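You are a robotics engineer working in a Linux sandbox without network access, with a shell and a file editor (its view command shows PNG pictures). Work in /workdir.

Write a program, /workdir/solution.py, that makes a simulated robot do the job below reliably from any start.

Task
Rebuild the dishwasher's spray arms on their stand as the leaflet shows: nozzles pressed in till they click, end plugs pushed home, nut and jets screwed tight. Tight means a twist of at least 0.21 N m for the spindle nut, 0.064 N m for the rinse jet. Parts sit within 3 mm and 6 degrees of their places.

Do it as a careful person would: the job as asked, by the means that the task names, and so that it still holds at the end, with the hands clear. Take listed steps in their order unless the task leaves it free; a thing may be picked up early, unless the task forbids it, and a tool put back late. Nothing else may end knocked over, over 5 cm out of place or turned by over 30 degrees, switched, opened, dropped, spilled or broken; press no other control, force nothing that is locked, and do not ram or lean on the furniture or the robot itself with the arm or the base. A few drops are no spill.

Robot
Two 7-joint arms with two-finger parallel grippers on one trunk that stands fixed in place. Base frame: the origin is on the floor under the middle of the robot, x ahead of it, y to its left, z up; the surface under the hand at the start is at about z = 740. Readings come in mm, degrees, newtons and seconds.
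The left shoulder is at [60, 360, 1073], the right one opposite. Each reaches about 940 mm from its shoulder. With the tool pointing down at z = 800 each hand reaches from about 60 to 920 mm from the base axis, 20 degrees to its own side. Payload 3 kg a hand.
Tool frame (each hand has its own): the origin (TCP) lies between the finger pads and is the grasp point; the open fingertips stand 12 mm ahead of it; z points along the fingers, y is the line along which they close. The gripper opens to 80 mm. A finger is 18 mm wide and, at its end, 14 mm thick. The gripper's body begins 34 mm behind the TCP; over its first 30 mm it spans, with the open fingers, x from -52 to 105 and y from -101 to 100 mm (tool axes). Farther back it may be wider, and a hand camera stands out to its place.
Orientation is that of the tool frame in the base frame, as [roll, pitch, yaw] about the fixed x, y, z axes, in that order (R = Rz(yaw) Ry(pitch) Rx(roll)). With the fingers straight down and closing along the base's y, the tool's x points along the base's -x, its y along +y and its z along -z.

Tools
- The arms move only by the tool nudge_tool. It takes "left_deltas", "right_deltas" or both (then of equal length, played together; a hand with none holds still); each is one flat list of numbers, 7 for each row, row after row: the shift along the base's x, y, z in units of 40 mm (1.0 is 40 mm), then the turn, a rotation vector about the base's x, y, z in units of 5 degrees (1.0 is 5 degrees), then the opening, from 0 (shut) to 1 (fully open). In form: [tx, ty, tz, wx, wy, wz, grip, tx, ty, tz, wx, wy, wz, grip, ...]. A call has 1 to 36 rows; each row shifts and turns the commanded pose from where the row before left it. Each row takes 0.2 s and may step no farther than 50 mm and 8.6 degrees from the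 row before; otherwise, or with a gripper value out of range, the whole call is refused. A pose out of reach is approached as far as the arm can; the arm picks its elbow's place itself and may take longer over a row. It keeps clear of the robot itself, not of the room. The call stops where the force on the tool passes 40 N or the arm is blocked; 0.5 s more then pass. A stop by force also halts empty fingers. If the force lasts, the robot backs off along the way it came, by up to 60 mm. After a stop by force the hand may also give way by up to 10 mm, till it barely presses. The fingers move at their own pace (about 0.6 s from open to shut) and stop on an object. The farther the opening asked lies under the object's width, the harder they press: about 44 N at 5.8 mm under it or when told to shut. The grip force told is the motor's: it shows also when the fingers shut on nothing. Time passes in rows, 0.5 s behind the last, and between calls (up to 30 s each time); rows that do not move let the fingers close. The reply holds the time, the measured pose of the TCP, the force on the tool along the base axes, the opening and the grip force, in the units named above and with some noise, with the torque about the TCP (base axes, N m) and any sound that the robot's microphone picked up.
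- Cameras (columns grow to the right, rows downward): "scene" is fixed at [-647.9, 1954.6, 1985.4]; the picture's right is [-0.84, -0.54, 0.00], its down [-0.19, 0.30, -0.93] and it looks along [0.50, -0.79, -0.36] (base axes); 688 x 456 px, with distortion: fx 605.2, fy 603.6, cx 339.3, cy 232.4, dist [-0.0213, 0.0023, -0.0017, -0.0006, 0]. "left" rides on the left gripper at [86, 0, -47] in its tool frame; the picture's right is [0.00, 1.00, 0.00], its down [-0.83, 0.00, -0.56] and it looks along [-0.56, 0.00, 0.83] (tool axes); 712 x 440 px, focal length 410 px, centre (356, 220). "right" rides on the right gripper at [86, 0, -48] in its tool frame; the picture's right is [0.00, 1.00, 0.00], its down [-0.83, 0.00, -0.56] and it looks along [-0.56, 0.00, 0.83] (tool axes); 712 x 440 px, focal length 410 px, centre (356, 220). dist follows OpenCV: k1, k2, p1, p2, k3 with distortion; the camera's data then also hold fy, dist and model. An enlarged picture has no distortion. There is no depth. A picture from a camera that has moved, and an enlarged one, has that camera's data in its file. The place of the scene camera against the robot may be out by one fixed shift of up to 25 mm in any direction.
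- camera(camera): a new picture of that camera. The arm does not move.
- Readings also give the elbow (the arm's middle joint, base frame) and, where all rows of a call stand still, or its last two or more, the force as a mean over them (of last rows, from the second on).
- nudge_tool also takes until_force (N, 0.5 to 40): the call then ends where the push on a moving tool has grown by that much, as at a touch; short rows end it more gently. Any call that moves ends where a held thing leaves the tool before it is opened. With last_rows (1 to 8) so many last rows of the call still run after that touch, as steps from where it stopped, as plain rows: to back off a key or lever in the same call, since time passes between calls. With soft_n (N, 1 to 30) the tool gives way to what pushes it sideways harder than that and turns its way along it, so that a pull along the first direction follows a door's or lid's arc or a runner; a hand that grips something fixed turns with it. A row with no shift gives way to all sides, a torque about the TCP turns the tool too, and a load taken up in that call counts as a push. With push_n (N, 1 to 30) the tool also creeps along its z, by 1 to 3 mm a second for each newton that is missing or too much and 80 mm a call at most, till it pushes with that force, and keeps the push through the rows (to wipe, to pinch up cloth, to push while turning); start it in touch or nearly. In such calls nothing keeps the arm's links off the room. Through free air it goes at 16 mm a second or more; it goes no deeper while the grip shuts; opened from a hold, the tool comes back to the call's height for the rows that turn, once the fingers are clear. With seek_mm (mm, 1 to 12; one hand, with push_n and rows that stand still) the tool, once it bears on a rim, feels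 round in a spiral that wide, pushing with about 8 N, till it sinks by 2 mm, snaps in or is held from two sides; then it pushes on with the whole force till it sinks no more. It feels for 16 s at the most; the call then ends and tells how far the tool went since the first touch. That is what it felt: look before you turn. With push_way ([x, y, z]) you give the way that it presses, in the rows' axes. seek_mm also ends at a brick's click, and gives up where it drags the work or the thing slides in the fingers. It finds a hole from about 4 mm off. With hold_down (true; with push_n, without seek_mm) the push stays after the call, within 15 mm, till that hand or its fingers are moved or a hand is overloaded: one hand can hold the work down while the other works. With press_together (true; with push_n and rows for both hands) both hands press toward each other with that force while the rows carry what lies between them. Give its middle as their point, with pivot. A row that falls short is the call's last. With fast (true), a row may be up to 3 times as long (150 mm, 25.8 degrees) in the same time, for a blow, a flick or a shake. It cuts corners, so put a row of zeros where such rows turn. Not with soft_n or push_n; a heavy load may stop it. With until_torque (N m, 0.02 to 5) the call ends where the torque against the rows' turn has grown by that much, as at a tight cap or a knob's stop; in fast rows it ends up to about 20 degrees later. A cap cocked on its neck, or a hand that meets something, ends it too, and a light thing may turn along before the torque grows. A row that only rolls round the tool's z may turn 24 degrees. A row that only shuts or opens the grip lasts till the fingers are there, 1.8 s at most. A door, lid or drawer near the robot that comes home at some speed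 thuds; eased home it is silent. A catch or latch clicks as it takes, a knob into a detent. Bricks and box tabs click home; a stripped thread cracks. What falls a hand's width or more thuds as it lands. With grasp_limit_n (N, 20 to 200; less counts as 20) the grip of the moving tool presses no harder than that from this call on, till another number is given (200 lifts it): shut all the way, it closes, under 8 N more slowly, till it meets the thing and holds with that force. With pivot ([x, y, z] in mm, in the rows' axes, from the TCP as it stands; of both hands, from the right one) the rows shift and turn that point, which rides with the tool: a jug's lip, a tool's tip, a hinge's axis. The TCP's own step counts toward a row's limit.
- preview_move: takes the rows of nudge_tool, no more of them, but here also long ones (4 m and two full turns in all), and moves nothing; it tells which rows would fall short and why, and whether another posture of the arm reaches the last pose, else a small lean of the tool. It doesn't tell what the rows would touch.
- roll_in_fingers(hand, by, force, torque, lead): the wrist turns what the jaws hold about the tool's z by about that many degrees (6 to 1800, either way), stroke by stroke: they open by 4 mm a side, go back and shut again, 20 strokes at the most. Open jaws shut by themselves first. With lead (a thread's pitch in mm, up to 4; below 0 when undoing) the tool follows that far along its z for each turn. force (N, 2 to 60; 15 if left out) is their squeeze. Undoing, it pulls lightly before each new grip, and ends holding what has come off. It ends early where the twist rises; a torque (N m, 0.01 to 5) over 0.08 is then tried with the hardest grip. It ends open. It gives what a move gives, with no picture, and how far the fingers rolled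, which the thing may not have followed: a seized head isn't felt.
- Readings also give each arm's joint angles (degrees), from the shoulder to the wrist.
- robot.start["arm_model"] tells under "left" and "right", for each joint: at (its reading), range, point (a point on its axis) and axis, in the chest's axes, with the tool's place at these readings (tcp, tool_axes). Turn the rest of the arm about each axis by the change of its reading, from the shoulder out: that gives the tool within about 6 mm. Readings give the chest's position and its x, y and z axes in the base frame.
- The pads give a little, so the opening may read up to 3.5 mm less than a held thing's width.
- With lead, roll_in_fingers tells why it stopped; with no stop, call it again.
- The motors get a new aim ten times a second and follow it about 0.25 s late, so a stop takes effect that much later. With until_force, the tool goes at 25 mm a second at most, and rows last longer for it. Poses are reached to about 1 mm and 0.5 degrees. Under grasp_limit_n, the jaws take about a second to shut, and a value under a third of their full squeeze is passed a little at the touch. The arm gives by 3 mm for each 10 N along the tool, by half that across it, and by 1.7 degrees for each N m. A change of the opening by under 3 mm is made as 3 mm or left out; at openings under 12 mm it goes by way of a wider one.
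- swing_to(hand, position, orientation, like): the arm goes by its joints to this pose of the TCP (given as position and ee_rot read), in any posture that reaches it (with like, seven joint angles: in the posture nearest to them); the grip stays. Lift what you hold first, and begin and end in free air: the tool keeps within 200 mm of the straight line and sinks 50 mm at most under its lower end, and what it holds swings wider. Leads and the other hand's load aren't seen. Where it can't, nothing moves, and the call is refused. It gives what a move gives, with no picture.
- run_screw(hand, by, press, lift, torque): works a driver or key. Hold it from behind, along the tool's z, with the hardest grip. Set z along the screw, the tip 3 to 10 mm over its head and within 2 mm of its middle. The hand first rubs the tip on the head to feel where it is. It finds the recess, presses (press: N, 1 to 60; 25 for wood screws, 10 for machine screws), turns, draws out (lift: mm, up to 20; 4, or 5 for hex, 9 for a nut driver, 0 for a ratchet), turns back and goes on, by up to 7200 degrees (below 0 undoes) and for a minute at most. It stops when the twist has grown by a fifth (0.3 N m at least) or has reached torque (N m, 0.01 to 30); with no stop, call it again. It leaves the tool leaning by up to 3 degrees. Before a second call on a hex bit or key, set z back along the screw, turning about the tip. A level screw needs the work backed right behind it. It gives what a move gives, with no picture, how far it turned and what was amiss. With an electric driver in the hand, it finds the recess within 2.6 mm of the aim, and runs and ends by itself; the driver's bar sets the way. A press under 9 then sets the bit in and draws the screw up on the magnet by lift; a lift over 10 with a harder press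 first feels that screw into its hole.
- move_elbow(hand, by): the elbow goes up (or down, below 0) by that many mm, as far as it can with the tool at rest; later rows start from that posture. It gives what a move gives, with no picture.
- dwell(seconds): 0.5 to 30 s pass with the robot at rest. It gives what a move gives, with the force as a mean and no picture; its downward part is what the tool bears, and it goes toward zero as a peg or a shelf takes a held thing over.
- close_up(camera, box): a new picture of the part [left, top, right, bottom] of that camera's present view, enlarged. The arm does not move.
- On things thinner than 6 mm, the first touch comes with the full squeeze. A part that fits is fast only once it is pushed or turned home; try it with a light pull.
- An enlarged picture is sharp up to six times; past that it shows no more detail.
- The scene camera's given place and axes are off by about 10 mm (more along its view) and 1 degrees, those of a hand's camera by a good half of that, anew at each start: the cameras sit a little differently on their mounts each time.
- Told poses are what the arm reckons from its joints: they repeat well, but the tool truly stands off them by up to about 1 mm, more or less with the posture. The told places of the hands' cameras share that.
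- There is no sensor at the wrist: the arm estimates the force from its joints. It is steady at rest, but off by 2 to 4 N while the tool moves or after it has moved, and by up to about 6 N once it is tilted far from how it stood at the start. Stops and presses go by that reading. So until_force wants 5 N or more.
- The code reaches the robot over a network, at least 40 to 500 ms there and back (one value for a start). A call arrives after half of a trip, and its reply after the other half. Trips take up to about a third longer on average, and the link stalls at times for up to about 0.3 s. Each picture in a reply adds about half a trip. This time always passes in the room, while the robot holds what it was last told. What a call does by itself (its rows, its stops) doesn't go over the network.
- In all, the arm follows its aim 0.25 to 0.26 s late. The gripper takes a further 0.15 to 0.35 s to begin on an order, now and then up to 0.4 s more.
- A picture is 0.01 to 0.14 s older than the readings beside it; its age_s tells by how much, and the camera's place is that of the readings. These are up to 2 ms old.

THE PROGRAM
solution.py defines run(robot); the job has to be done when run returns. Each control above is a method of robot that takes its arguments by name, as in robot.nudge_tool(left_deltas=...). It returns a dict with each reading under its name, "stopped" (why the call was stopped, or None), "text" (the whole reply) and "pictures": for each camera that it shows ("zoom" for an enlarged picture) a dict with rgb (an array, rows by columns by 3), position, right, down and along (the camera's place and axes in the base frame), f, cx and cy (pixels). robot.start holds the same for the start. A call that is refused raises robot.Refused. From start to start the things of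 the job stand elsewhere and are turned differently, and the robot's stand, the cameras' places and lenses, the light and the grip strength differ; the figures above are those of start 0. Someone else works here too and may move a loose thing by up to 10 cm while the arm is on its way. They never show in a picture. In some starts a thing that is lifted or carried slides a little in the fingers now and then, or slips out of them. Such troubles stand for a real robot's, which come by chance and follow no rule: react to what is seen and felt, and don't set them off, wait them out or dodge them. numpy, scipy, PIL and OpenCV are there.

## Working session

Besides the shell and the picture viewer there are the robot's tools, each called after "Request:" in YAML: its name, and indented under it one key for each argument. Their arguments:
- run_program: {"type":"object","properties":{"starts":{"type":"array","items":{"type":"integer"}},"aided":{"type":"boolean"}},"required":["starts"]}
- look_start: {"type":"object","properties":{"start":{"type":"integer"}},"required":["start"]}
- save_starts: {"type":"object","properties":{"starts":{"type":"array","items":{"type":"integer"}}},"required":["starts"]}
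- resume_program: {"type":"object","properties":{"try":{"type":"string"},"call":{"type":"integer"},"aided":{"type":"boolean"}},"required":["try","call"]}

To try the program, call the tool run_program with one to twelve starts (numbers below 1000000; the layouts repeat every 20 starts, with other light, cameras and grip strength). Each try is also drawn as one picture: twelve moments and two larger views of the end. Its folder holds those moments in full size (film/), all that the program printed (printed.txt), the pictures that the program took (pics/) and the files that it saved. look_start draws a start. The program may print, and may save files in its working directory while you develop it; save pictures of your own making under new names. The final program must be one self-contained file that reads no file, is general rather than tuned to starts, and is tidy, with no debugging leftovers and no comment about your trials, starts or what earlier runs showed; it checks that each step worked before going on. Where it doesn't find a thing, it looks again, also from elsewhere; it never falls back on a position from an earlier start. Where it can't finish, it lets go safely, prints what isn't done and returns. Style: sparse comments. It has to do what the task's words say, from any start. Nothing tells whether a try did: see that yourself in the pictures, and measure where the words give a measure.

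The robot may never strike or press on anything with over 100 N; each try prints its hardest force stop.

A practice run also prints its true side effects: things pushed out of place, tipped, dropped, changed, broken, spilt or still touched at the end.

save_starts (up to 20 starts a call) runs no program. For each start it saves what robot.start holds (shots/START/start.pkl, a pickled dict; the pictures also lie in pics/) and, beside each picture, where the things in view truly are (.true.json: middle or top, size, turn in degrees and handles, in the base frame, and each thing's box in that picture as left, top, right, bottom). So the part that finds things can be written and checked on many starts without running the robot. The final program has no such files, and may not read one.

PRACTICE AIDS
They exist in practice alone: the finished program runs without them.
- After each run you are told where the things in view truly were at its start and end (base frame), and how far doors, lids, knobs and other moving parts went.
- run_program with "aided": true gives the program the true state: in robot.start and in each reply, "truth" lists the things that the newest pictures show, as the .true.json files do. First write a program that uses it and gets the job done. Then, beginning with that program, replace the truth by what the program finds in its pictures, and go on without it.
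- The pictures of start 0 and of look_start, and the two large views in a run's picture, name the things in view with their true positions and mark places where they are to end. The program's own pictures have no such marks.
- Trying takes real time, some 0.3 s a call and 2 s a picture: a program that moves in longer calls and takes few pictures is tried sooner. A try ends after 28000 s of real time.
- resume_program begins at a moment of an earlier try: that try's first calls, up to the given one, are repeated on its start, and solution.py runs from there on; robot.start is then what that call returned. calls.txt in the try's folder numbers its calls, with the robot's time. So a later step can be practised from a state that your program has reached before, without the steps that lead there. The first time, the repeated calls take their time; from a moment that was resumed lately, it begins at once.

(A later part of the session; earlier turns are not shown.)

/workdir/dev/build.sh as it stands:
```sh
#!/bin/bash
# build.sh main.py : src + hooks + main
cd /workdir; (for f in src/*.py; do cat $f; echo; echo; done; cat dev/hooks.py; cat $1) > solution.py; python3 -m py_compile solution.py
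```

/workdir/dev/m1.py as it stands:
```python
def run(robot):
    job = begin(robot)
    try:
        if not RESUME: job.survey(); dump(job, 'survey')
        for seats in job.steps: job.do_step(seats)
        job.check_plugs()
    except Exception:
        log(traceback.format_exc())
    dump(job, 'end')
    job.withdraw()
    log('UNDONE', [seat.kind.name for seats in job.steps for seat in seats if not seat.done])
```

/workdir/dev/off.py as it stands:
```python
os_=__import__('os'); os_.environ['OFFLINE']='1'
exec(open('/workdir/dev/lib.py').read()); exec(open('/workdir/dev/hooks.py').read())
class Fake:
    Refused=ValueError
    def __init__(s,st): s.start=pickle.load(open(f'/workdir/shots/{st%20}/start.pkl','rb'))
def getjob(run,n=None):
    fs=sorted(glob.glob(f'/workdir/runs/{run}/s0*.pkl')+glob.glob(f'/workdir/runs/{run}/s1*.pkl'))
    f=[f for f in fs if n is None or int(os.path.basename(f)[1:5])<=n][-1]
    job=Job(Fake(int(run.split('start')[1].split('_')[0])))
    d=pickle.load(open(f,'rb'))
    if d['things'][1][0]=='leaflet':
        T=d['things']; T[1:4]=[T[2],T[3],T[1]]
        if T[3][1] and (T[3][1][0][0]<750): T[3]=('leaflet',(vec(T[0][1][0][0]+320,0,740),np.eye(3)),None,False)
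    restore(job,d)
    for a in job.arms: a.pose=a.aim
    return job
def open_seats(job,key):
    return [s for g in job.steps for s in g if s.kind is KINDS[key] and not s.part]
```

```bash
cd /workdir; sed -n '330,642p' src/h_job.py
```

```text
            terrain = self.site.terrain()
            for pose in (tool(seat.short(station)) for station in seat.stations()):
                room = min(terrain.headroom(pose(finger_points(arm.width)), 0) + 2, terrain.headroom(pose(HAND), 1))
                if room < 0 or arm.solve([pose])[1][0] < 0:
                    self.planner.shun(arm, plan.goal(thing.shape.middle), pose.R, 10.0)
                    raise Trouble(f'the grasp on the {thing.name} leaves no room at its place')
            self.travel(arm, tool(seat.lead + 3).shifted(EZ * 12), margin=4)
            arm.move(tool(seat.lead + 3), step=6, within=0.35)
            log('over', tool(seat.lead + 3).gap(arm.pose), arm.force)
            if self.drive(arm, seat):
                thing.attach(seat.host)
                seat.part = thing
                return self.leave(arm, seat)
            arm.look()
            arm.back_off(-seat.way * (seat.lead + 5 - seat.short(arm.pose @ arm.load[1])))
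        self.planner.shun(arm, plan.goal(thing.shape.middle), tool(0).R, 3.0)
        raise Trouble(f'the {thing.name} did not go on')

    def leave(self, arm, seat):
        """Lets go of a part in its seat and checks it. A threaded one is screwed tight first if the grasp allows it."""
        thing, held = arm.load
        grasp, fast = held.inv(), arm.clicked or thing.shape not in (NOZZLE, *THREADS)
        if thing.shape in THREADS and norm(grasp.p[:2]) < 2 and grasp.R[2, 2] < -0.995:
            fast = self.screw(arm, seat)
        else:
            arm.ease()
            self.let_go(arm, arm.pose @ held)
        seat.done = thing.shape is not PLUG and self.confirm(arm, seat) < HOME and fast
        truth(thing.name.split()[-1], 'stand', 'wash arm')

    def screw(self, arm, seat):
        """Gives whether the part got tight at its seat."""
        thing, held = arm.load
        pitch, torque, least = THREADS[thing.shape]
        thing.place(arm.pose @ held)
        thing.held, arm.load = False, None
        short, twist = seat.short(thing.pose), 0.0
        for _ in range(7):
            twist = arm.twist(min(1800, 360 * (max(short, 0) / pitch + 0.8)), torque, pitch)
            before, short = short, self.inspect(arm, seat)
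            log('rolled', twist, before, short); truth(thing.name.split()[-1], 'stand', 'rinse arm', 'wash arm')
            if short is None or twist >= least or short > max(HOME, before - 0.7):
                break
            if before < 1 and short < 1:
                torque = least
        if twist and short and short > HOME:
            arm.twist(-400, 2 * torque, -pitch)
            arm.set_jaws(arm.width + 7)
        arm.back_off(EZ * 25)
        return twist >= least

    def inspect(self, arm, seat):
        """Measures a part at its seat from where the hand is. Gives how far it is short of home, or None if it isn't seen."""
        thing, shape = seat.part, seat.part.shape
        view, felt = arm.look(), seat.short(thing.pose)
        self.sight(seat.host, [view], 5)
        bodies, way = self.site.bodies(but=thing), seat.way
        home = Pose(seat.pose.p, swing(thing.pose.R[:, 2], seat.pose.R[:, 2]) @ thing.pose.R)
        if shape.radius < 50:
            view = arm.look(around(home(shape.middle) - way * felt / 2, shape.radius + 6))
        yaws, spin = range(0, 60, 6) if shape is JET else [0], 3 * (thing.kind.order < 24)

        def guess(start, heights):
            offsets = np.outer(heights, -way if start is home else start.R[:, 2])
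            score = slide([view], shape, start, offsets, yaws, 0.8, bodies)
            k, j = np.unravel_index(score.argmax(), score.shape)
            return score.max(), Pose(start.p + offsets[j], rz(yaws[k]) @ start.R)

        def measure(start, shift, tilt, doubt):
            pose, merit = fit([view], shape, start, (shift, shift, 0.6, tilt, tilt, spin), 1.5, bodies)
            merit *= min(1.0, 0.7 + tint([view], thing.kind, pose, bodies))
            log('   hyp', home.gap(pose), round(merit, 2))
            return merit - doubt, merit, pose

        # Where the part felt home, another place has to look clearly better.
        doubt = 0.08 * (felt < HOME and shape not in THREADS)
        if shape is PLUG:
            found = [measure(seat.drooping(short), 0.8, 1, doubt * short / 10) for short in np.arange(0, 11, 1.5)]
        else:
            found = [measure(guess(home, np.arange(-1.5, 1.6, 0.5))[1], 0.6, 1, 0),
                     measure(guess(home, np.arange(2, min(seat.lead, max(felt, 0) + 6) + 2, 0.5))[1], 0.6, 1, doubt)]
        if thing.kind.stem and max(f[1] for f in found) < 0.62:
            starts = [home.turned(turn(rz(a) @ EX * lean), home.p - EZ) for lean in (7, 14, 21) for a in range(0, 360, 30)]
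            starts = sorted((guess(s, np.arange(2, 7.1, 0.5)) for s in starts), key=lambda g: -g[0])[:4]
            found += [measure(start, 0.4, 3, doubt + 0.08) for _, start in starts]
        best = max(found, key=lambda f: f[0])
        (_, merit, pose), leaning = best, thing.kind.stem and found.index(best) > 1
        log('inspect', view.n, thing.name, home.gap(pose), round(seat.short(pose), 1), round(merit, 2))
        DRAW.append((view.n, thing.name, pose.p, pose.R))
        if merit < SURE + 0.06 * (shape is PLUG):
            return None
        short = seat.short(pose)
        thing.place(pose if leaning or shape is PLUG else Pose(home.p - way * short * (short > HOME), rz(home.gap(pose)[5]) @ home.R))
        return max(short, HOME) if leaning else short

    def confirm(self, arm, seat):
        """Like inspect, but from more sides if need be. A part that isn't there is given up as lost."""
        for yaw in (0, 70, -70, None):
            short = self.inspect(arm, seat)
            if short is not None:
                return short
            if yaw is not None:
                self.look_at(arm, seat, yaw)
        thing, seat.part, seat.done = seat.part, None, False
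        thing.lose()
        raise Trouble(f'the {thing.name} is not in its place')

    def look_at(self, arm, seat, yaw=0):
        arm.opening = 80.0
        view = self.gaze(arm, seat.pose.p, yaw, 5, 200)
        if not self.sight(self.stand, [view], 5):
            self.find_stand([view])
            self.gaze(arm, seat.pose.p, yaw, 5, 200)

    def poke(self, seat):
        """Presses a half-way nozzle home with the shut fingertips."""
        arm = self.nearest_arm(seat.pose.p)
        arm.opening, arm.clicked = 30.0, False
        if not self.arrive(arm, self.hover(self.planner.poke(arm, seat.pose.p + 21 * EZ), 40)):
            return
        self.confirm(arm, seat)
        if seat.lean > 4:
            return
        tool = self.planner.poke(arm, seat.pose.p + 21 * EZ)
        arm.opening = 0.0
        self.travel(arm, tool.shifted(EZ * 15))
        arm.move(tool, within=0.7)
        firm = False
        for force in (22, 31):
            if not arm.clicked:
                firm = arm.press(EZ * -22, force, 1.5)
                log('poke', arm.pose.p - seat.pose.p, arm.force, arm.clicked)
        arm.back_off(EZ * 30)
        arm.set_jaws(40)
        short = self.confirm(arm, seat)
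        seat.done = short < HOME and (arm.clicked or firm and short < 0.7)
        if not seat.done:
            raise Trouble(f'the {seat.part.name} did not click')

    def regrip(self, seat):
        """Takes hold of a part that is in its seat but not yet home, straightens it and brings it there."""
        plan = self.approach(seat.part, [seat])
        arm = plan.arm
        self.grip(seat.part, plan)
        if seat.lean > 2:
            part = arm.pose @ arm.load[1]
            aligned = Pose(seat.pose.p - seat.way * seat.short(part), swing(part.R[:, 2], seat.pose.R[:, 2]) @ part.R)
            arm.fly(straight(arm.aim, aligned @ arm.load[1].inv(), 1, 3))
        if not self.drive(arm, seat):
            raise Trouble(f'the {seat.part.name} did not go home')
        self.leave(arm, seat)

    def bring_home(self, seat):
        """Finishes a part that is in its seat. One that only slides in is first measured from the side."""
        shape = seat.kind.shape
        if shape is NOZZLE and seat.lean <= 4:
            return self.poke(seat)
        if shape not in (NOZZLE, *THREADS):
            arm = self.nearest_arm(seat.pose.p)
            self.look_at(arm, seat, arm.sideways(seat.pose))
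            seat.done = self.confirm(arm, seat) < seat.slack
            seat.slack = min(seat.slack + 0.4, HOME)
        if not seat.done:
            self.regrip(seat)

    def centre_wash_arm(self):
        """The wash arm has play on its bush, and the coupling needs its socket right round the spindle."""
        wash, seat = self.wash, self.steps[1][0]
        for _ in range(4):
            arm = self.nearest_arm(wash.middle)
            arm.opening = 80.0
            view = self.gaze(arm, seat.mouth, 0, 30, 160)
            if not (self.sight(self.stand, [view], 5) and self.sight(wash, [view], 5)):
                self.find_stand([view])
                continue
            close = arm.look(around(seat.mouth - 25 * EZ, 20))
            for thing in (self.stand, wash):
                pose, merit = fit([close], thing.shape, thing.pose, (1, 1, 0, 0, 0, 0), 1.2, self.site.bodies(but=thing))
                DRAW.append((close.n, thing.name, pose.p, pose.R))
                thing.place(pose)
            shift, spin = (seat.pose.p - wash.pose.p) * (1, 1, 0), wrap(seat.pose.yaw - wash.pose.yaw, 180)
            log('centre', shift, spin); truth('stand', 'wash arm')
            if norm(shift) < 0.8:
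                return
            plan = self.approach(wash, [seat])
            arm, goal = plan.arm, Pose(wash.pose.p + shift, rz(spin) @ wash.pose.R) @ wash.pose.inv()
            self.grip(wash, plan)
            arm.move(goal @ plan.start @ plan.grasp, step=1, within=0.3)
            self.let_go(arm, goal @ wash.pose)

    def shift_stand(self, thing, seat):
        """Slides the stand a little by its wash arm, to where a hand has room to bring a part to its seat."""
        stand, here = self.stand, self.stand.pose
        stand.held = True
        others, stand.held = self.site.terrain(), False

        def room(shift):
            stand.place(here.shifted(shift))
            count = self.planner.room(thing, seat) if others.headroom(stand.pose(STAND.cloud), 4) > -1 else 0
            stand.place(here)
            return count

        shift = max((rz(way) @ EX * 30 for way in range(0, 360, 30)), key=room)
        if room(shift):
            plan = self.approach(self.wash, self.steps[1])
            self.grip(self.wash, plan)
            arm, start = plan.arm, plan.arm.pose
            arm.press(shift, 30, 3)
            arm.back_off(-unit(shift) * 3)
            stand.place(stand.pose.shifted((arm.pose.p - start.p) * (1, 1, 0)))
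            self.let_go(arm, self.wash.pose)
            self.look_at(arm, self.steps[1][0])
        self.shifted = True

    def reclaim(self, thing, seats):
        """A part that was lost over a seat may have dropped into it. Gives whether it has."""
        seat = min(seats, key=lambda seat: norm(seat.pose.p - thing.pose.p))
        if norm((seat.pose.p - thing.pose.p)[:2]) > 25 + 20 * (thing.shape.radius > 50):
            return False
        arm, seat.part = self.nearest_arm(seat.pose.p), thing
        thing.attach(seat.host)
        try:
            for yaw in (0, 70):
                thing.place(seat.pose.shifted(-seat.way * min(seat.lead, 12) / 2))
                self.look_at(arm, seat, yaw)
                if self.inspect(arm, seat) is None:
                    raise Trouble('not there')
            return True
        except Trouble:
            seat.part = None
            thing.lose()
            return False

    def fit_one(self, seats):
        loose = [t for t in self.site.all(seats[0].kind) if not t.host]
        # A lost part may be in the way, and lying ones need the most room, so these go first; one that gave trouble waits.
        thing = min(loose, key=lambda t: (t.snags, -1 if t.lost else round(abs(t.pose.R[2, 2]))))
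        thing.snags += 1
        if thing.lost and thing.pose and self.reclaim(thing, seats):
            return
        if thing.lost or thing.snags > 2:
            thing.lost = True
            self.search(thing)
        if thing.shape in (WASH_ARM, RINSE_ARM) and abs(thing.pose.R[2, 2]) < 0.5:
            return self.topple(thing)
        if len(thing.kind.rockings(thing.pose)) > 1 and not self.look_across(thing):
            return
        if self.wash.host and not self.shifted and not any(self.planner.room(thing, seat) for seat in seats):
            self.shift_stand(thing, seats[0])
        if thing.shape is COUPLING:
            self.centre_wash_arm()
        plan = self.approach(thing, seats)
        self.grip(thing, plan)
        thing.snags = 0
        plan.arm.fly(straight(plan.arm.aim, plan.arm.aim.shifted(EZ * 12), 4), settle=0)
        if plan.seat:
            self.insert(thing, plan)
        else:
            self.lay(plan.arm, plan.goal @ plan.arm.load[1].inv(), plan.lands)

    def do_step(self, seats):
        troubles, shaken = 0, False
        for _ in range(12 + 12 * len(seats)):
            try:
                for arm in self.arms * shaken:
                    self.recover(arm)
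                shaken, begun = False, [seat for seat in seats if seat.part and not seat.done]
                if begun:
                    self.bring_home(begun[0])
                elif all(seat.done for seat in seats):
                    return
                else:
                    self.fit_one([seat for seat in seats if not seat.part])
                dump(self, 'step')
            except (Trouble, self.robot.Refused) as trouble:
                log('TROUBLE', trouble)
                troubles, shaken = troubles + 1, True
                if troubles > 8 + 2 * len(seats):
                    raise
        raise Trouble(f'could not fit the {seats[0].kind.name}')

    def check_plugs(self):
        """The plugs are a sliding fit, and may have worked their way out a little during the later steps."""
        seats = next(seats for seats in self.steps if seats[0].kind.shape is PLUG)
        for seat in seats:
            seat.done, seat.slack = False, 1.1
        self.do_step(seats)

    def work(self):
        self.survey()
        for seats in self.steps:
            self.do_step(seats)
        self.check_plugs()

    def withdraw(self):
        for arm in self.arms:
            try:
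                self.recover(arm)
                self.park(arm)
            except (Trouble, self.robot.Refused) as trouble:
                print(f'The {arm.side} hand could not be cleared: {trouble}')


def run(robot):
    job = Job(robot)
    try:
        job.work()
    except (Trouble, robot.Refused) as trouble:
        print(f'Stopped: {trouble}.')
    finally:
        job.withdraw()
    undone = [seat.kind.name for seats in job.steps for seat in seats if not seat.done]
    print('Not done: ' + ', '.join(undone) if undone else 'The spray arms are rebuilt.')
```

```bash
cd /workdir; for r in runs/038_start*; do echo "${r#runs/} pokes $(grep -ac 'poke' $r/log.txt) feel $(grep -ac seek_mm $r/log.txt) relay $(grep -ac 'laid' $r/log.txt) | $(grep -a 'inspect .* end plug' $r/log.txt | sed 's/.*\] //' | tr '\n' ';' | cut -c1-120) | $(grep -a 'screw\|twist' $r/log.txt | grep -av roll_in | sed 's/^[^]]*\] //' | tr '\n' ';' | cut -c1-150)"; done
```

```text
038_start23 pokes 0 feel 1 relay 4 | 0.4 0.77;0.2 0.68;0.6 0.63;1.3 0.61;0.5 0.58; | 
038_start29 pokes 0 feel 1 relay 6 | 0.4 0.67;0.5 0.73;0.8 0.67;1.3 0.63;0.6 0.75; | 
038_start32 pokes 0 feel 1 relay 8 | 0.3 0.57;0.1 0.62;0.9 0.64;1.6 0.72;0.6 0.72; | 
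038_start33 pokes 2 feel 8 relay 6 | 0.8 0.62;0.7 0.75; | 
038_start34 pokes 1 feel 0 relay 4 | 0.1 0.71;0.4 0.74;0.9 0.69;0.7 0.59; | 
038_start42 pokes 2 feel 0 relay 5 | 0.6 0.65;-0.0 0.74;1.5 0.66;0.5 0.68;1.7 0.82;0.8 0.69; | 
038_start43 pokes 0 feel 2 relay 4 | 0.5 0.75;0.6 0.72;1.1 0.72;0.3 0.71;0.3 0.64; | 
038_start44 pokes 0 feel 1 relay 4 | 0.3 0.68;0.4 0.78;1.3 0.64;0.5 0.63;0.8 0.65; | 
038_start45 pokes 0 feel 1 relay 5 | 0.6 0.72;0.3 0.71;1.5 0.72;0.9 0.55;0.9 0.68; | 
038_start46 pokes 0 feel 0 relay 3 | 0.4 0.63;0.2 0.67;0.8 0.64;1.0 0.75; | 
038_start47 pokes 0 feel 0 relay 6 | 0.4 0.46;0.0 0.54;0.1 0.69;0.6 0.65;0.8 0.72; | 
038_start50 pokes 0 feel 0 relay 6 | 0.3 0.75;0.3 0.74;0.9 0.7;1.4 0.62;0.3 0.51; | 
```

```bash
cd /workdir; timeout 500 python3 dev/smoke.py 035_start26 2>&1 | tail -5 | cut -c1-200; dev/build.sh dev/m1.py
```

```text
rinse arm 78
thrust ring 81
spindle nut 90
rinse jet 97
[True, True, True, True, True, True, True, True, True, True, True, True, True, True, True, True]
```

Request:
run_program:
  starts: [54,55,56,57,58,59,60,61,62,63,64,33]
  aided: true

```text
start 54: the program ran to its end; ended at 1908 s after 1191 calls; force stops 0; side effects: none; picture: runs/039_start54/film.png
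truly, at the start (base frame, mm): spray arm stand middle [638.0, 28.0, 793.0], turned -78.0 degrees; bearing bush middle [523.0, -276.0, 769.0], turned -77.0 degrees; steel wash arm middle [650.0, 401.0, 774.0], turned -5.0 degrees; square coupling middle [544.0, -340.0, 775.0], turned -77.0 degrees; steel rinse arm middle [666.0, -378.0, 768.0], turned -77.0 degrees; thrust ring middle [586.0, -260.0, 764.0], turned -77.0 degrees; arm end plug middle [699.0, 283.0, 775.0], turned -98.0 degrees; arm end plug middle [767.0, 277.0, 775.0], turned -98.0 degrees; spindle nut middle [688.0, -298.0, 768.0], turned -77.0 degrees; blue wash nozzle middle [534.0, 341.0, 763.0], turned -95.0 degrees; blue wash nozzle middle [589.0, 337.0, 763.0], turned -95.0 degrees; blue wash nozzle middle [583.0, 277.0, 763.0], turned -95.0 degrees; blue wash nozzle middle [638.0, 272.0, 763.0], turned -95.0 degrees; red wash nozzle middle [543.0, 213.0, 748.0], turned -46.0 degrees; red wash nozzle middle [644.0, 332.0, 763.0], turned -95.0 degrees; rinse jet middle [752.0, -221.0, 765.0], turned -77.0 degrees
truly, at the end (base frame, mm): spray arm stand middle [723.0, 21.0, 793.0], turned -77.0 degrees; steel wash arm middle [723.0, 21.0, 788.0], turned -77.0 degrees; steel rinse arm middle [723.0, 21.0, 820.0], turned -78.0 degrees; thrust ring middle [723.0, 21.0, 832.0], turned -80.0 degrees; arm end plug middle [690.0, 163.0, 782.0], turned 103.0 degrees; arm end plug middle [756.0, -121.0, 782.0], turned -76.0 degrees; spindle nut middle [723.0, 21.0, 844.0], turned -94.0 degrees; blue wash nozzle middle [705.0, 101.0, 795.0], turned -115.0 degrees; blue wash nozzle middle [712.0, 68.0, 795.0], turned -96.0 degrees; blue wash nozzle middle [741.0, -59.0, 796.0], turned 130.0 degrees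; blue wash nozzle middle [733.0, -26.0, 795.0], turned -97.0 degrees; red wash nozzle middle [697.0, 134.0, 795.0], turned 42.0 degrees; red wash nozzle middle [749.0, -92.0, 795.0], turned -39.0 degrees; rinse jet middle [633.0, 3.0, 829.0], turned -45.0 degrees; rinse jet middle [814.0, 39.0, 832.0], turned -168.0 degrees

start 55: the program ran to its end; ended at 1828 s after 789 calls; force stops 0; side effects: none; picture: runs/039_start55/film.png
truly, at the start (base frame, mm): spray arm stand middle [551.0, -64.0, 793.0], turned 11.0 degrees; bearing bush middle [446.0, -330.0, 769.0], turned -81.0 degrees; steel wash arm middle [572.0, 355.0, 774.0], turned 6.0 degrees; square coupling middle [461.0, -395.0, 775.0], turned -81.0 degrees; steel rinse arm middle [580.0, -444.0, 768.0], turned -81.0 degrees; thrust ring middle [510.0, -320.0, 764.0], turned -81.0 degrees; arm end plug middle [644.0, 248.0, 775.0], turned -88.0 degrees; arm end plug middle [711.0, 255.0, 775.0], turned -88.0 degrees; spindle nut middle [608.0, -365.0, 768.0], turned -81.0 degrees; blue wash nozzle middle [543.0, 397.0, 748.0], turned -100.0 degrees; blue wash nozzle middle [408.0, 280.0, 748.0], turned -28.0 degrees; blue wash nozzle middle [455.0, 132.0, 748.0], turned -61.0 degrees; blue wash nozzle middle [586.0, 226.0, 763.0], turned -84.0 degrees; red wash nozzle middle [414.0, 224.0, 748.0], turned 52.0 degrees; red wash nozzle middle [579.0, 285.0, 763.0], turned -84.0 degrees; rinse jet middle [678.0, -294.0, 765.0], turned -81.0 degrees
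truly, at the end (base frame, mm): spray arm stand middle [551.0, -63.0, 793.0], turned 11.0 degrees; steel wash arm middle [551.0, -63.0, 788.0], turned 11.0 degrees; square coupling middle [551.0, -63.0, 807.0], turned -80.0 degrees; steel rinse arm middle [552.0, -64.0, 820.0], turned 10.0 degrees; thrust ring middle [551.0, -63.0, 832.0], turned -116.0 degrees; arm end plug middle [694.0, -37.0, 782.0], turned 11.0 degrees; arm end plug middle [408.0, -90.0, 782.0], turned -167.0 degrees; spindle nut middle [551.0, -63.0, 844.0], turned -100.0 degrees; blue wash nozzle middle [632.0, -48.0, 795.0], turned 43.0 degrees; blue wash nozzle middle [470.0, -78.0, 796.0], turned -63.0 degrees; blue wash nozzle middle [598.0, -54.0, 795.0], turned 144.0 degrees; blue wash nozzle middle [504.0, -72.0, 795.0], turned 1.0 degrees; red wash nozzle middle [665.0, -42.0, 795.0], turned 102.0 degrees; red wash nozzle middle [437.0, -85.0, 795.0], turned -84.0 degrees; rinse jet middle [567.0, -155.0, 829.0], turned -80.0 degrees; rinse jet middle [537.0, 27.0, 829.0], turned -81.0 degrees

start 56: the program ran to its end; ended at 1664 s after 747 calls; force stops 0; side effects: none; picture: runs/039_start56/film.png
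truly, at the start (base frame, mm): spray arm stand middle [446.0, -14.0, 793.0], turned 15.0 degrees; bearing bush middle [341.0, -288.0, 769.0], turned -89.0 degrees; steel wash arm middle [482.0, 413.0, 774.0], turned -5.0 degrees; square coupling middle [348.0, -355.0, 775.0], turned -89.0 degrees; steel rinse arm middle [460.0, -418.0, 768.0], turned -89.0 degrees; thrust ring middle [406.0, -286.0, 764.0], turned -89.0 degrees; arm end plug middle [531.0, 294.0, 775.0], turned -98.0 degrees; arm end plug middle [599.0, 288.0, 775.0], turned -98.0 degrees; spindle nut middle [498.0, -344.0, 768.0], turned -89.0 degrees; blue wash nozzle middle [366.0, 353.0, 763.0], turned -95.0 degrees; blue wash nozzle middle [286.0, 284.0, 748.0], turned 135.0 degrees; blue wash nozzle middle [380.0, 186.0, 748.0], turned 41.0 degrees; blue wash nozzle middle [488.0, 211.0, 748.0], turned -127.0 degrees; red wash nozzle middle [361.0, 293.0, 763.0], turned -95.0 degrees; red wash nozzle middle [476.0, 343.0, 763.0], turned -95.0 degrees; rinse jet middle [576.0, -282.0, 765.0], turned -89.0 degrees
truly, at the end (base frame, mm): spray arm stand middle [446.0, -14.0, 793.0], turned 15.0 degrees; steel wash arm middle [446.0, -14.0, 788.0], turned 15.0 degrees; square coupling middle [446.0, -14.0, 807.0], turned -75.0 degrees; steel rinse arm middle [446.0, -14.0, 820.0], turned 15.0 degrees; thrust ring middle [446.0, -14.0, 832.0], turned -88.0 degrees; arm end plug middle [306.0, -52.0, 782.0], turned -165.0 degrees; arm end plug middle [586.0, 24.0, 782.0], turned 16.0 degrees; spindle nut middle [446.0, -14.0, 844.0], turned -99.0 degrees; blue wash nozzle middle [399.0, -27.0, 795.0], turned 145.0 degrees; blue wash nozzle middle [492.0, -1.0, 795.0], turned 90.0 degrees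; blue wash nozzle middle [367.0, -36.0, 796.0], turned -90.0 degrees; blue wash nozzle middle [525.0, 8.0, 795.0], turned -144.0 degrees; red wash nozzle middle [558.0, 17.0, 795.0], turned -110.0 degrees; red wash nozzle middle [334.0, -44.0, 795.0], turned -79.0 degrees; rinse jet middle [421.0, 74.0, 829.0], turned -14.0 degrees; rinse jet middle [470.0, -103.0, 829.0], turned -134.0 degrees

start 57: the program ran to its end; ended at 1599 s after 776 calls; force stops 0; side effects: none; picture: runs/039_start57/film.png
truly, at the start (base frame, mm): spray arm stand middle [583.0, -65.0, 793.0], turned -21.0 degrees; bearing bush middle [473.0, -360.0, 769.0], turned -92.0 degrees; steel wash arm middle [567.0, 373.0, 774.0], turned -8.0 degrees; square coupling middle [476.0, -427.0, 775.0], turned -92.0 degrees; steel rinse arm middle [584.0, -496.0, 768.0], turned -92.0 degrees; thrust ring middle [538.0, -362.0, 764.0], turned -92.0 degrees; arm end plug middle [611.0, 252.0, 775.0], turned -102.0 degrees; arm end plug middle [679.0, 242.0, 775.0], turned -102.0 degrees; spindle nut middle [626.0, -425.0, 768.0], turned -92.0 degrees; blue wash nozzle middle [527.0, 175.0, 748.0], turned -124.0 degrees; blue wash nozzle middle [375.0, 224.0, 748.0], turned -164.0 degrees; blue wash nozzle middle [552.0, 420.0, 748.0], turned -124.0 degrees; blue wash nozzle middle [550.0, 244.0, 763.0], turned -98.0 degrees; red wash nozzle middle [495.0, 122.0, 748.0], turned -106.0 degrees; red wash nozzle middle [441.0, 259.0, 763.0], turned 123.0 degrees; rinse jet middle [708.0, -367.0, 765.0], turned -92.0 degrees
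truly, at the end (base frame, mm): spray arm stand middle [581.0, -66.0, 793.0], turned -22.0 degrees; steel wash arm middle [581.0, -66.0, 788.0], turned -22.0 degrees; square coupling middle [581.0, -66.0, 807.0], turned -22.0 degrees; steel rinse arm middle [580.0, -66.0, 820.0], turned -22.0 degrees; thrust ring middle [581.0, -66.0, 832.0], turned -97.0 degrees; arm end plug middle [715.0, -121.0, 782.0], turned -23.0 degrees; arm end plug middle [447.0, -11.0, 782.0], turned 157.0 degrees; spindle nut middle [581.0, -66.0, 844.0], turned -110.0 degrees; blue wash nozzle middle [505.0, -35.0, 795.0], turned -156.0 degrees; blue wash nozzle middle [657.0, -97.0, 795.0], turned -81.0 degrees; blue wash nozzle middle [537.0, -48.0, 795.0], turned -108.0 degrees; red wash nozzle middle [474.0, -22.0, 795.0], turned -30.0 degrees; red wash nozzle middle [688.0, -110.0, 795.0], turned 115.0 degrees; rinse jet middle [615.0, 19.0, 829.0], turned -110.0 degrees; rinse jet middle [546.0, -152.0, 829.0], turned -112.0 degrees

start 58: the program ran to its end; ended at 1768 s after 856 calls; force stops 0; side effects: none; picture: runs/039_start58/film.png
truly, at the start (base frame, mm): spray arm stand middle [552.0, -31.0, 793.0], turned -107.0 degrees; bearing bush middle [423.0, -362.0, 769.0], turned -83.0 degrees; steel wash arm middle [564.0, 357.0, 774.0], turned -13.0 degrees; square coupling middle [436.0, -428.0, 775.0], turned -83.0 degrees; steel rinse arm middle [554.0, -480.0, 768.0], turned -83.0 degrees; thrust ring middle [487.0, -354.0, 764.0], turned -83.0 degrees; arm end plug middle [597.0, 232.0, 775.0], turned -106.0 degrees; arm end plug middle [663.0, 217.0, 775.0], turned -106.0 degrees; spindle nut middle [584.0, -402.0, 768.0], turned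 -83.0 degrees; blue wash nozzle middle [441.0, 313.0, 763.0], turned -103.0 degrees; blue wash nozzle middle [495.0, 301.0, 763.0], turned -103.0 degrees; blue wash nozzle middle [481.0, 242.0, 763.0], turned -103.0 degrees; blue wash nozzle middle [535.0, 230.0, 763.0], turned -103.0 degrees; red wash nozzle middle [379.0, 304.0, 748.0], turned 2.0 degrees; red wash nozzle middle [548.0, 289.0, 763.0], turned -103.0 degrees; rinse jet middle [656.0, -332.0, 765.0], turned -83.0 degrees
truly, at the end (base frame, mm): spray arm stand middle [550.0, -32.0, 793.0], turned -106.0 degrees; steel wash arm middle [550.0, -32.0, 788.0], turned -106.0 degrees; square coupling middle [551.0, -32.0, 807.0], turned -16.0 degrees; steel rinse arm middle [550.0, -33.0, 820.0], turned -106.0 degrees; arm end plug middle [511.0, -172.0, 782.0], turned -106.0 degrees; arm end plug middle [590.0, 107.0, 782.0], turned 74.0 degrees; spindle nut middle [550.0, -32.0, 844.0], turned -104.0 degrees; blue wash nozzle middle [573.0, 47.0, 795.0], turned -88.0 degrees; blue wash nozzle middle [563.0, 14.0, 795.0], turned -59.0 degrees; blue wash nozzle middle [528.0, -111.0, 795.0], turned -119.0 degrees; blue wash nozzle middle [537.0, -78.0, 795.0], turned 167.0 degrees; red wash nozzle middle [582.0, 79.0, 795.0], turned 17.0 degrees; red wash nozzle middle [519.0, -144.0, 795.0], turned -103.0 degrees; rinse jet middle [639.0, -59.0, 829.0], turned -76.0 degrees; rinse jet middle [462.0, -7.0, 829.0], turned -76.0 degrees

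start 59: the program ran to its end; ended at 1861 s after 856 calls; force stops 0; side effects: none; picture: runs/039_start59/film.png
truly, at the start (base frame, mm): spray arm stand middle [487.0, -52.0, 793.0], turned 17.0 degrees; bearing bush middle [402.0, -374.0, 769.0], turned -100.0 degrees; steel wash arm middle [495.0, 275.0, 774.0], turned 0.0 degrees; square coupling middle [395.0, -441.0, 775.0], turned -100.0 degrees; steel rinse arm middle [492.0, -525.0, 768.0], turned -100.0 degrees; thrust ring middle [466.0, -386.0, 764.0], turned -100.0 degrees; arm end plug middle [555.0, 161.0, 775.0], turned -94.0 degrees; arm end plug middle [623.0, 161.0, 775.0], turned -94.0 degrees; spindle nut middle [544.0, -460.0, 768.0], turned -100.0 degrees; blue wash nozzle middle [328.0, 140.0, 748.0], turned 145.0 degrees; blue wash nozzle middle [523.0, 326.0, 748.0], turned -110.0 degrees; blue wash nozzle middle [482.0, 54.0, 748.0], turned 76.0 degrees; blue wash nozzle middle [495.0, 145.0, 763.0], turned -90.0 degrees; red wash nozzle middle [338.0, 77.0, 748.0], turned -58.0 degrees; red wash nozzle middle [428.0, 318.0, 748.0], turned 91.0 degrees; rinse jet middle [633.0, -415.0, 765.0], turned -100.0 degrees
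truly, at the end (base frame, mm): spray arm stand middle [487.0, -52.0, 793.0], turned 17.0 degrees; bearing bush middle [487.0, -52.0, 779.0], turned -51.0 degrees; steel wash arm middle [487.0, -52.0, 788.0], turned -163.0 degrees; steel rinse arm middle [486.0, -52.0, 820.0], turned 16.0 degrees; arm end plug middle [626.0, -10.0, 782.0], turned 16.0 degrees; arm end plug middle [347.0, -94.0, 782.0], turned -163.0 degrees; spindle nut middle [487.0, -52.0, 844.0], turned -123.0 degrees; blue wash nozzle middle [565.0, -28.0, 795.0], turned 62.0 degrees; blue wash nozzle middle [408.0, -75.0, 795.0], turned -88.0 degrees; blue wash nozzle middle [533.0, -38.0, 795.0], turned -147.0 degrees; blue wash nozzle middle [441.0, -65.0, 795.0], turned 167.0 degrees; red wash nozzle middle [598.0, -18.0, 795.0], turned 63.0 degrees; red wash nozzle middle [375.0, -85.0, 795.0], turned 153.0 degrees; rinse jet middle [512.0, -141.0, 829.0], turned -74.0 degrees; rinse jet middle [461.0, 36.0, 829.0], turned -74.0 degrees

start 60: the program ran to its end; ended at 1694 s after 710 calls; force stops 0; side effects: none; picture: runs/039_start60/film.png
truly, at the start (base frame, mm): spray arm stand middle [547.0, -84.0, 793.0], turned -95.0 degrees; bearing bush middle [470.0, -304.0, 769.0], turned -97.0 degrees; steel wash arm middle [595.0, 325.0, 774.0], turned 0.0 degrees; square coupling middle [467.0, -371.0, 775.0], turned -97.0 degrees; steel rinse arm middle [569.0, -449.0, 768.0], turned -97.0 degrees; thrust ring middle [534.0, -311.0, 764.0], turned -97.0 degrees; arm end plug middle [655.0, 211.0, 775.0], turned -94.0 degrees; arm end plug middle [723.0, 211.0, 775.0], turned -94.0 degrees; spindle nut middle [617.0, -381.0, 768.0], turned -97.0 degrees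; blue wash nozzle middle [426.0, 216.0, 748.0], turned 171.0 degrees; blue wash nozzle middle [500.0, 119.0, 749.0], turned -54.0 degrees; blue wash nozzle middle [540.0, 195.0, 763.0], turned -90.0 degrees; blue wash nozzle middle [595.0, 195.0, 763.0], turned -90.0 degrees; red wash nozzle middle [485.0, 195.0, 763.0], turned -90.0 degrees; red wash nozzle middle [661.0, 383.0, 748.0], turned 127.0 degrees; rinse jet middle [703.0, -331.0, 765.0], turned -97.0 degrees
truly, at the end (base frame, mm): spray arm stand middle [547.0, -85.0, 793.0], turned -95.0 degrees; steel wash arm middle [547.0, -84.0, 788.0], turned -95.0 degrees; steel rinse arm middle [546.0, -84.0, 820.0], turned -95.0 degrees; arm end plug middle [559.0, 60.0, 782.0], turned 85.0 degrees; arm end plug middle [534.0, -229.0, 782.0], turned -95.0 degrees; spindle nut middle [547.0, -85.0, 844.0], turned -124.0 degrees; blue wash nozzle middle [540.0, -166.0, 796.0], turned -7.0 degrees; blue wash nozzle middle [554.0, -3.0, 795.0], turned 100.0 degrees; blue wash nozzle middle [551.0, -37.0, 795.0], turned -80.0 degrees; blue wash nozzle middle [543.0, -132.0, 795.0], turned -81.0 degrees; red wash nozzle middle [537.0, -200.0, 795.0], turned -111.0 degrees; red wash nozzle middle [557.0, 31.0, 796.0], turned -172.0 degrees; rinse jet middle [638.0, -92.0, 829.0], turned -121.0 degrees; rinse jet middle [455.0, -76.0, 829.0], turned -121.0 degrees

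start 61: the program ran to its end; ended at 1846 s after 706 calls; force stops 0; side effects: none; picture: runs/039_start61/film.png
truly, at the start (base frame, mm): spray arm stand middle [583.0, -46.0, 793.0], turned -38.0 degrees; bearing bush middle [472.0, -246.0, 769.0], turned -99.0 degrees; steel wash arm middle [564.0, 352.0, 774.0], turned 17.0 degrees; square coupling middle [467.0, -313.0, 775.0], turned -99.0 degrees; steel rinse arm middle [566.0, -395.0, 768.0], turned -99.0 degrees; thrust ring middle [536.0, -256.0, 764.0], turned -99.0 degrees; arm end plug middle [655.0, 260.0, 775.0], turned -76.0 degrees; arm end plug middle [720.0, 281.0, 775.0], turned -76.0 degrees; spindle nut middle [616.0, -329.0, 768.0], turned -99.0 degrees; blue wash nozzle middle [456.0, 144.0, 748.0], turned -80.0 degrees; blue wash nozzle middle [533.0, 268.0, 763.0], turned -73.0 degrees; blue wash nozzle middle [550.0, 211.0, 763.0], turned -73.0 degrees; blue wash nozzle middle [423.0, 237.0, 748.0], turned -11.0 degrees; red wash nozzle middle [498.0, 195.0, 763.0], turned -73.0 degrees; red wash nozzle middle [585.0, 285.0, 763.0], turned -73.0 degrees; rinse jet middle [704.0, -282.0, 765.0], turned -99.0 degrees
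truly, at the end (base frame, mm): spray arm stand middle [583.0, -46.0, 793.0], turned -39.0 degrees; steel wash arm middle [583.0, -46.0, 788.0], turned -39.0 degrees; square coupling middle [583.0, -46.0, 807.0], turned -39.0 degrees; steel rinse arm middle [583.0, -46.0, 820.0], turned -39.0 degrees; thrust ring middle [582.0, -47.0, 832.0], turned -93.0 degrees; arm end plug middle [470.0, 45.0, 782.0], turned 141.0 degrees; arm end plug middle [695.0, -137.0, 782.0], turned -39.0 degrees; spindle nut middle [583.0, -46.0, 844.0], turned -111.0 degrees; blue wash nozzle middle [647.0, -98.0, 795.0], turned -71.0 degrees; blue wash nozzle middle [620.0, -76.0, 795.0], turned -98.0 degrees; blue wash nozzle middle [545.0, -16.0, 795.0], turned -112.0 degrees; blue wash nozzle middle [519.0, 5.0, 796.0], turned 36.0 degrees; red wash nozzle middle [673.0, -119.0, 795.0], turned -68.0 degrees; red wash nozzle middle [492.0, 27.0, 795.0], turned -66.0 degrees

start 62: the program ran to its end; ended at 1528 s after 728 calls; force stops 0; side effects: none; picture: runs/039_start62/film.png
truly, at the start (base frame, mm): spray arm stand middle [674.0, -88.0, 793.0], turned 174.0 degrees; bearing bush middle [506.0, -348.0, 769.0], turned -73.0 degrees; steel wash arm middle [682.0, 374.0, 774.0], turned -5.0 degrees; square coupling middle [530.0, -411.0, 775.0], turned -73.0 degrees; steel rinse arm middle [655.0, -441.0, 768.0], turned -73.0 degrees; thrust ring middle [568.0, -329.0, 764.0], turned -73.0 degrees; arm end plug middle [731.0, 255.0, 775.0], turned -99.0 degrees; arm end plug middle [799.0, 249.0, 775.0], turned -99.0 degrees; spindle nut middle [671.0, -360.0, 768.0], turned -73.0 degrees; blue wash nozzle middle [473.0, 195.0, 748.0], turned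 -34.0 degrees; blue wash nozzle middle [500.0, 166.0, 748.0], turned 176.0 degrees; blue wash nozzle middle [561.0, 255.0, 763.0], turned 164.0 degrees; blue wash nozzle middle [670.0, 245.0, 763.0], turned -95.0 degrees; red wash nozzle middle [547.0, 122.0, 748.0], turned -167.0 degrees; red wash nozzle middle [676.0, 304.0, 763.0], turned -95.0 degrees; rinse jet middle [730.0, -279.0, 765.0], turned -73.0 degrees
truly, at the end (base frame, mm): spray arm stand middle [673.0, -88.0, 793.0], turned 174.0 degrees; bearing bush middle [673.0, -88.0, 779.0], turned -73.0 degrees; steel wash arm middle [673.0, -88.0, 788.0], turned -6.0 degrees; square coupling middle [673.0, -88.0, 807.0], turned -6.0 degrees; steel rinse arm middle [672.0, -88.0, 820.0], turned -7.0 degrees; thrust ring middle [673.0, -88.0, 832.0], turned -66.0 degrees; arm end plug middle [528.0, -73.0, 782.0], turned 173.0 degrees; arm end plug middle [818.0, -103.0, 782.0], turned -7.0 degrees; spindle nut middle [673.0, -88.0, 844.0], turned -94.0 degrees; blue wash nozzle middle [754.0, -97.0, 795.0], turned 69.0 degrees; blue wash nozzle middle [591.0, -80.0, 796.0], turned 69.0 degrees; blue wash nozzle middle [625.0, -83.0, 795.0], turned -136.0 degrees; red wash nozzle middle [558.0, -76.0, 795.0], turned 8.0 degrees; red wash nozzle middle [788.0, -100.0, 795.0], turned 5.0 degrees; rinse jet middle [684.0, 3.0, 829.0], turned -94.0 degrees; rinse jet middle [661.0, -180.0, 829.0], turned -94.0 degrees

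start 63: the program ran to its end; ended at 1497 s after 692 calls; force stops 0; side effects: none; picture: runs/039_start63/film.png
truly, at the start (base frame, mm): spray arm stand middle [484.0, 78.0, 793.0], turned 81.0 degrees; bearing bush middle [418.0, -165.0, 769.0], turned -99.0 degrees; steel wash arm middle [530.0, 418.0, 774.0], turned 1.0 degrees; square coupling middle [412.0, -232.0, 775.0], turned -99.0 degrees; steel rinse arm middle [510.0, -315.0, 768.0], turned -99.0 degrees; thrust ring middle [482.0, -176.0, 764.0], turned -99.0 degrees; arm end plug middle [591.0, 305.0, 775.0], turned -93.0 degrees; arm end plug middle [659.0, 306.0, 775.0], turned -93.0 degrees; spindle nut middle [562.0, -250.0, 768.0], turned -99.0 degrees; blue wash nozzle middle [421.0, 347.0, 763.0], turned -89.0 degrees; blue wash nozzle middle [517.0, 477.0, 748.0], turned -22.0 degrees; blue wash nozzle middle [476.0, 288.0, 763.0], turned -89.0 degrees; blue wash nozzle middle [531.0, 288.0, 763.0], turned -89.0 degrees; red wash nozzle middle [421.0, 287.0, 763.0], turned -89.0 degrees; red wash nozzle middle [362.0, 345.0, 748.0], turned -132.0 degrees; rinse jet middle [650.0, -203.0, 765.0], turned -99.0 degrees
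truly, at the end (base frame, mm): spray arm stand middle [484.0, 77.0, 793.0], turned 81.0 degrees; steel wash arm middle [484.0, 77.0, 788.0], turned -99.0 degrees; square coupling middle [484.0, 77.0, 807.0], turned -99.0 degrees; steel rinse arm middle [484.0, 77.0, 820.0], turned -99.0 degrees; thrust ring middle [484.0, 78.0, 832.0], turned -93.0 degrees; arm end plug middle [461.0, -67.0, 782.0], turned -99.0 degrees; arm end plug middle [506.0, 220.0, 782.0], turned 81.0 degrees; spindle nut middle [484.0, 77.0, 844.0], turned -114.0 degrees; blue wash nozzle middle [471.0, -4.0, 795.0], turned -68.0 degrees; blue wash nozzle middle [491.0, 124.0, 795.0], turned 27.0 degrees; blue wash nozzle middle [476.0, 29.0, 795.0], turned -39.0 degrees; blue wash nozzle middle [496.0, 158.0, 795.0], turned -68.0 degrees; red wash nozzle middle [502.0, 191.0, 795.0], turned -22.0 degrees; red wash nozzle middle [466.0, -38.0, 796.0], turned -54.0 degrees; rinse jet middle [575.0, 63.0, 829.0], turned -68.0 degrees; rinse jet middle [393.0, 92.0, 829.0], turned -69.0 degrees

start 64: the program ran to its end; ended at 1525 s after 711 calls; force stops 0; side effects: none; picture: runs/039_start64/film.png
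truly, at the start (base frame, mm): spray arm stand middle [635.0, 44.0, 793.0], turned 10.0 degrees; bearing bush middle [487.0, -214.0, 769.0], turned -99.0 degrees; steel wash arm middle [583.0, 375.0, 774.0], turned 0.0 degrees; square coupling middle [482.0, -281.0, 775.0], turned -99.0 degrees; steel rinse arm middle [581.0, -363.0, 768.0], turned -99.0 degrees; thrust ring middle [552.0, -224.0, 764.0], turned -99.0 degrees; arm end plug middle [643.0, 261.0, 775.0], turned -93.0 degrees; arm end plug middle [711.0, 262.0, 775.0], turned -93.0 degrees; spindle nut middle [631.0, -297.0, 768.0], turned -99.0 degrees; blue wash nozzle middle [473.0, 305.0, 763.0], turned -90.0 degrees; blue wash nozzle middle [499.0, 168.0, 748.0], turned -43.0 degrees; blue wash nozzle middle [528.0, 245.0, 763.0], turned -90.0 degrees; blue wash nozzle middle [543.0, 424.0, 748.0], turned 59.0 degrees; red wash nozzle middle [414.0, 234.0, 748.0], turned -142.0 degrees; red wash nozzle middle [583.0, 305.0, 763.0], turned -90.0 degrees; rinse jet middle [720.0, -250.0, 765.0], turned -99.0 degrees
truly, at the end (base frame, mm): spray arm stand middle [634.0, 44.0, 793.0], turned 10.0 degrees; steel wash arm middle [634.0, 44.0, 788.0], turned 10.0 degrees; square coupling middle [634.0, 44.0, 807.0], turned -80.0 degrees; steel rinse arm middle [634.0, 45.0, 820.0], turned 10.0 degrees; thrust ring middle [634.0, 44.0, 832.0], turned -101.0 degrees; arm end plug middle [492.0, 19.0, 782.0], turned -171.0 degrees; arm end plug middle [777.0, 71.0, 782.0], turned 11.0 degrees; spindle nut middle [634.0, 44.0, 844.0], turned -122.0 degrees; blue wash nozzle middle [553.0, 30.0, 795.0], turned -49.0 degrees; blue wash nozzle middle [715.0, 59.0, 795.0], turned -109.0 degrees; blue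 wash nozzle middle [587.0, 36.0, 795.0], turned -109.0 degrees; blue wash nozzle middle [681.0, 53.0, 795.0], turned 70.0 degrees; red wash nozzle middle [748.0, 65.0, 795.0], turned 0.0 degrees; red wash nozzle middle [520.0, 24.0, 795.0], turned -109.0 degrees; rinse jet middle [619.0, 135.0, 829.0], turned -77.0 degrees; rinse jet middle [649.0, -46.0, 829.0], turned -80.0 degrees

start 33: the program ran to its end; ended at 1490 s after 700 calls; force stops 0; side effects: none; picture: runs/039_start33/film.png
truly, at the start (base frame, mm): spray arm stand middle [605.0, 5.0, 793.0], turned 175.0 degrees; bearing bush middle [530.0, -231.0, 769.0], turned -100.0 degrees; steel wash arm middle [632.0, 319.0, 774.0], turned -4.0 degrees; square coupling middle [523.0, -298.0, 775.0], turned -100.0 degrees; steel rinse arm middle [620.0, -382.0, 768.0], turned -100.0 degrees; thrust ring middle [594.0, -243.0, 764.0], turned -100.0 degrees; arm end plug middle [685.0, 202.0, 775.0], turned -97.0 degrees; arm end plug middle [752.0, 198.0, 775.0], turned -97.0 degrees; spindle nut middle [672.0, -317.0, 768.0], turned -100.0 degrees; blue wash nozzle middle [502.0, 129.0, 748.0], turned -17.0 degrees; blue wash nozzle middle [667.0, 120.0, 748.0], turned -73.0 degrees; blue wash nozzle middle [569.0, 193.0, 763.0], turned -94.0 degrees; blue wash nozzle middle [596.0, 123.0, 748.0], turned -104.0 degrees; red wash nozzle middle [514.0, 196.0, 763.0], turned -94.0 degrees; red wash nozzle middle [462.0, 234.0, 748.0], turned -175.0 degrees; rinse jet middle [761.0, -272.0, 765.0], turned -100.0 degrees
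truly, at the end (base frame, mm): spray arm stand middle [542.0, -9.0, 793.0], turned 175.0 degrees; bearing bush middle [543.0, -9.0, 779.0], turned -113.0 degrees; steel wash arm middle [543.0, -9.0, 788.0], turned -5.0 degrees; steel rinse arm middle [543.0, -8.0, 820.0], turned -6.0 degrees; arm end plug middle [398.0, 4.0, 782.0], turned 175.0 degrees; arm end plug middle [688.0, -22.0, 782.0], turned -6.0 degrees; spindle nut middle [542.0, -9.0, 844.0], turned -125.0 degrees; blue wash nozzle middle [591.0, -13.0, 795.0], turned 26.0 degrees; blue wash nozzle middle [625.0, -16.0, 795.0], turned 56.0 degrees; blue wash nozzle middle [495.0, -5.0, 795.0], turned -159.0 degrees; blue wash nozzle middle [461.0, -2.0, 796.0], turned -111.0 degrees; red wash nozzle middle [427.0, 1.0, 795.0], turned -98.0 degrees; red wash nozzle middle [658.0, -19.0, 795.0], turned -44.0 degrees; rinse jet middle [534.0, -100.0, 829.0], turned -93.0 degrees; rinse jet middle [552.0, 83.0, 829.0], turned -93.0 degrees
```

```bash
cd /workdir; grep -a "TROUBLE\|UNDONE\|CONTORTED\|REFUSED\|Traceback" runs/039_start*/log.txt | cut -c6-220
```

```text
039_start33/log.txt:[700 1490s] UNDONE []
039_start54/log.txt:[1188 1898s] Traceback (most recent call last):
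039_start54/log.txt:[1191 1908s] UNDONE ['rinse jet']
039_start55/log.txt:[415 860s] TROUBLE the left arm did not get through (stopped in row 8 (left hand): the held thing left the tool; the commanded pose is now the measured one)
039_start55/log.txt:[588 1187s] TROUBLE the right arm did not get through (stopped in row 3 (right hand): the held thing left the tool; the commanded pose is now the measured one)
039_start55/log.txt:[789 1828s] UNDONE []
039_start56/log.txt:[263 568s] TROUBLE the left arm did not get through (stopped in row 15 (left hand): the held thing left the tool; the commanded pose is now the measured one)
039_start56/log.txt:[335 687s] CONTORTED [ -30.1   45.5   69.6  136.4  -65.8   47.2 -136.9]
039_start56/log.txt:[747 1664s] UNDONE []
039_start57/log.txt:[570 1017s] TROUBLE the square coupling slipped out
039_start57/log.txt:[776 1599s] UNDONE []
039_start58/log.txt:[311 550s] TROUBLE the red nozzle is not in its place
039_start58/log.txt:[490 901s] TROUBLE the end plug is not in its place
039_start58/log.txt:[856 1768s] UNDONE []
039_start59/log.txt:[103 212s] TROUBLE could not find the stand
039_start59/log.txt:[128 256s] TROUBLE the grasp on the wash arm leaves no room at its place
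039_start59/log.txt:[291 567s] CONTORTED [ 66.2  41.1 -50.7 127.6  48.1  31.9  40.7]
039_start59/log.txt:[570 1105s] TROUBLE the left arm did not get through (stopped in row 7 (left hand): the held thing left the tool; the commanded pose is now the measured one)
039_start59/log.txt:[856 1861s] UNDONE []
039_start60/log.txt:[710 1694s] UNDONE []
039_start61/log.txt:[706 1846s] UNDONE []
039_start62/log.txt:[127 250s] TROUBLE the left arm did not get through (stopped in row 16 (left hand): the held thing left the tool; the commanded pose is now the measured one)
039_start62/log.txt:[728 1528s] UNDONE []
039_start63/log.txt:[692 1497s] UNDONE []
039_start64/log.txt:[711 1525s] UNDONE []
```

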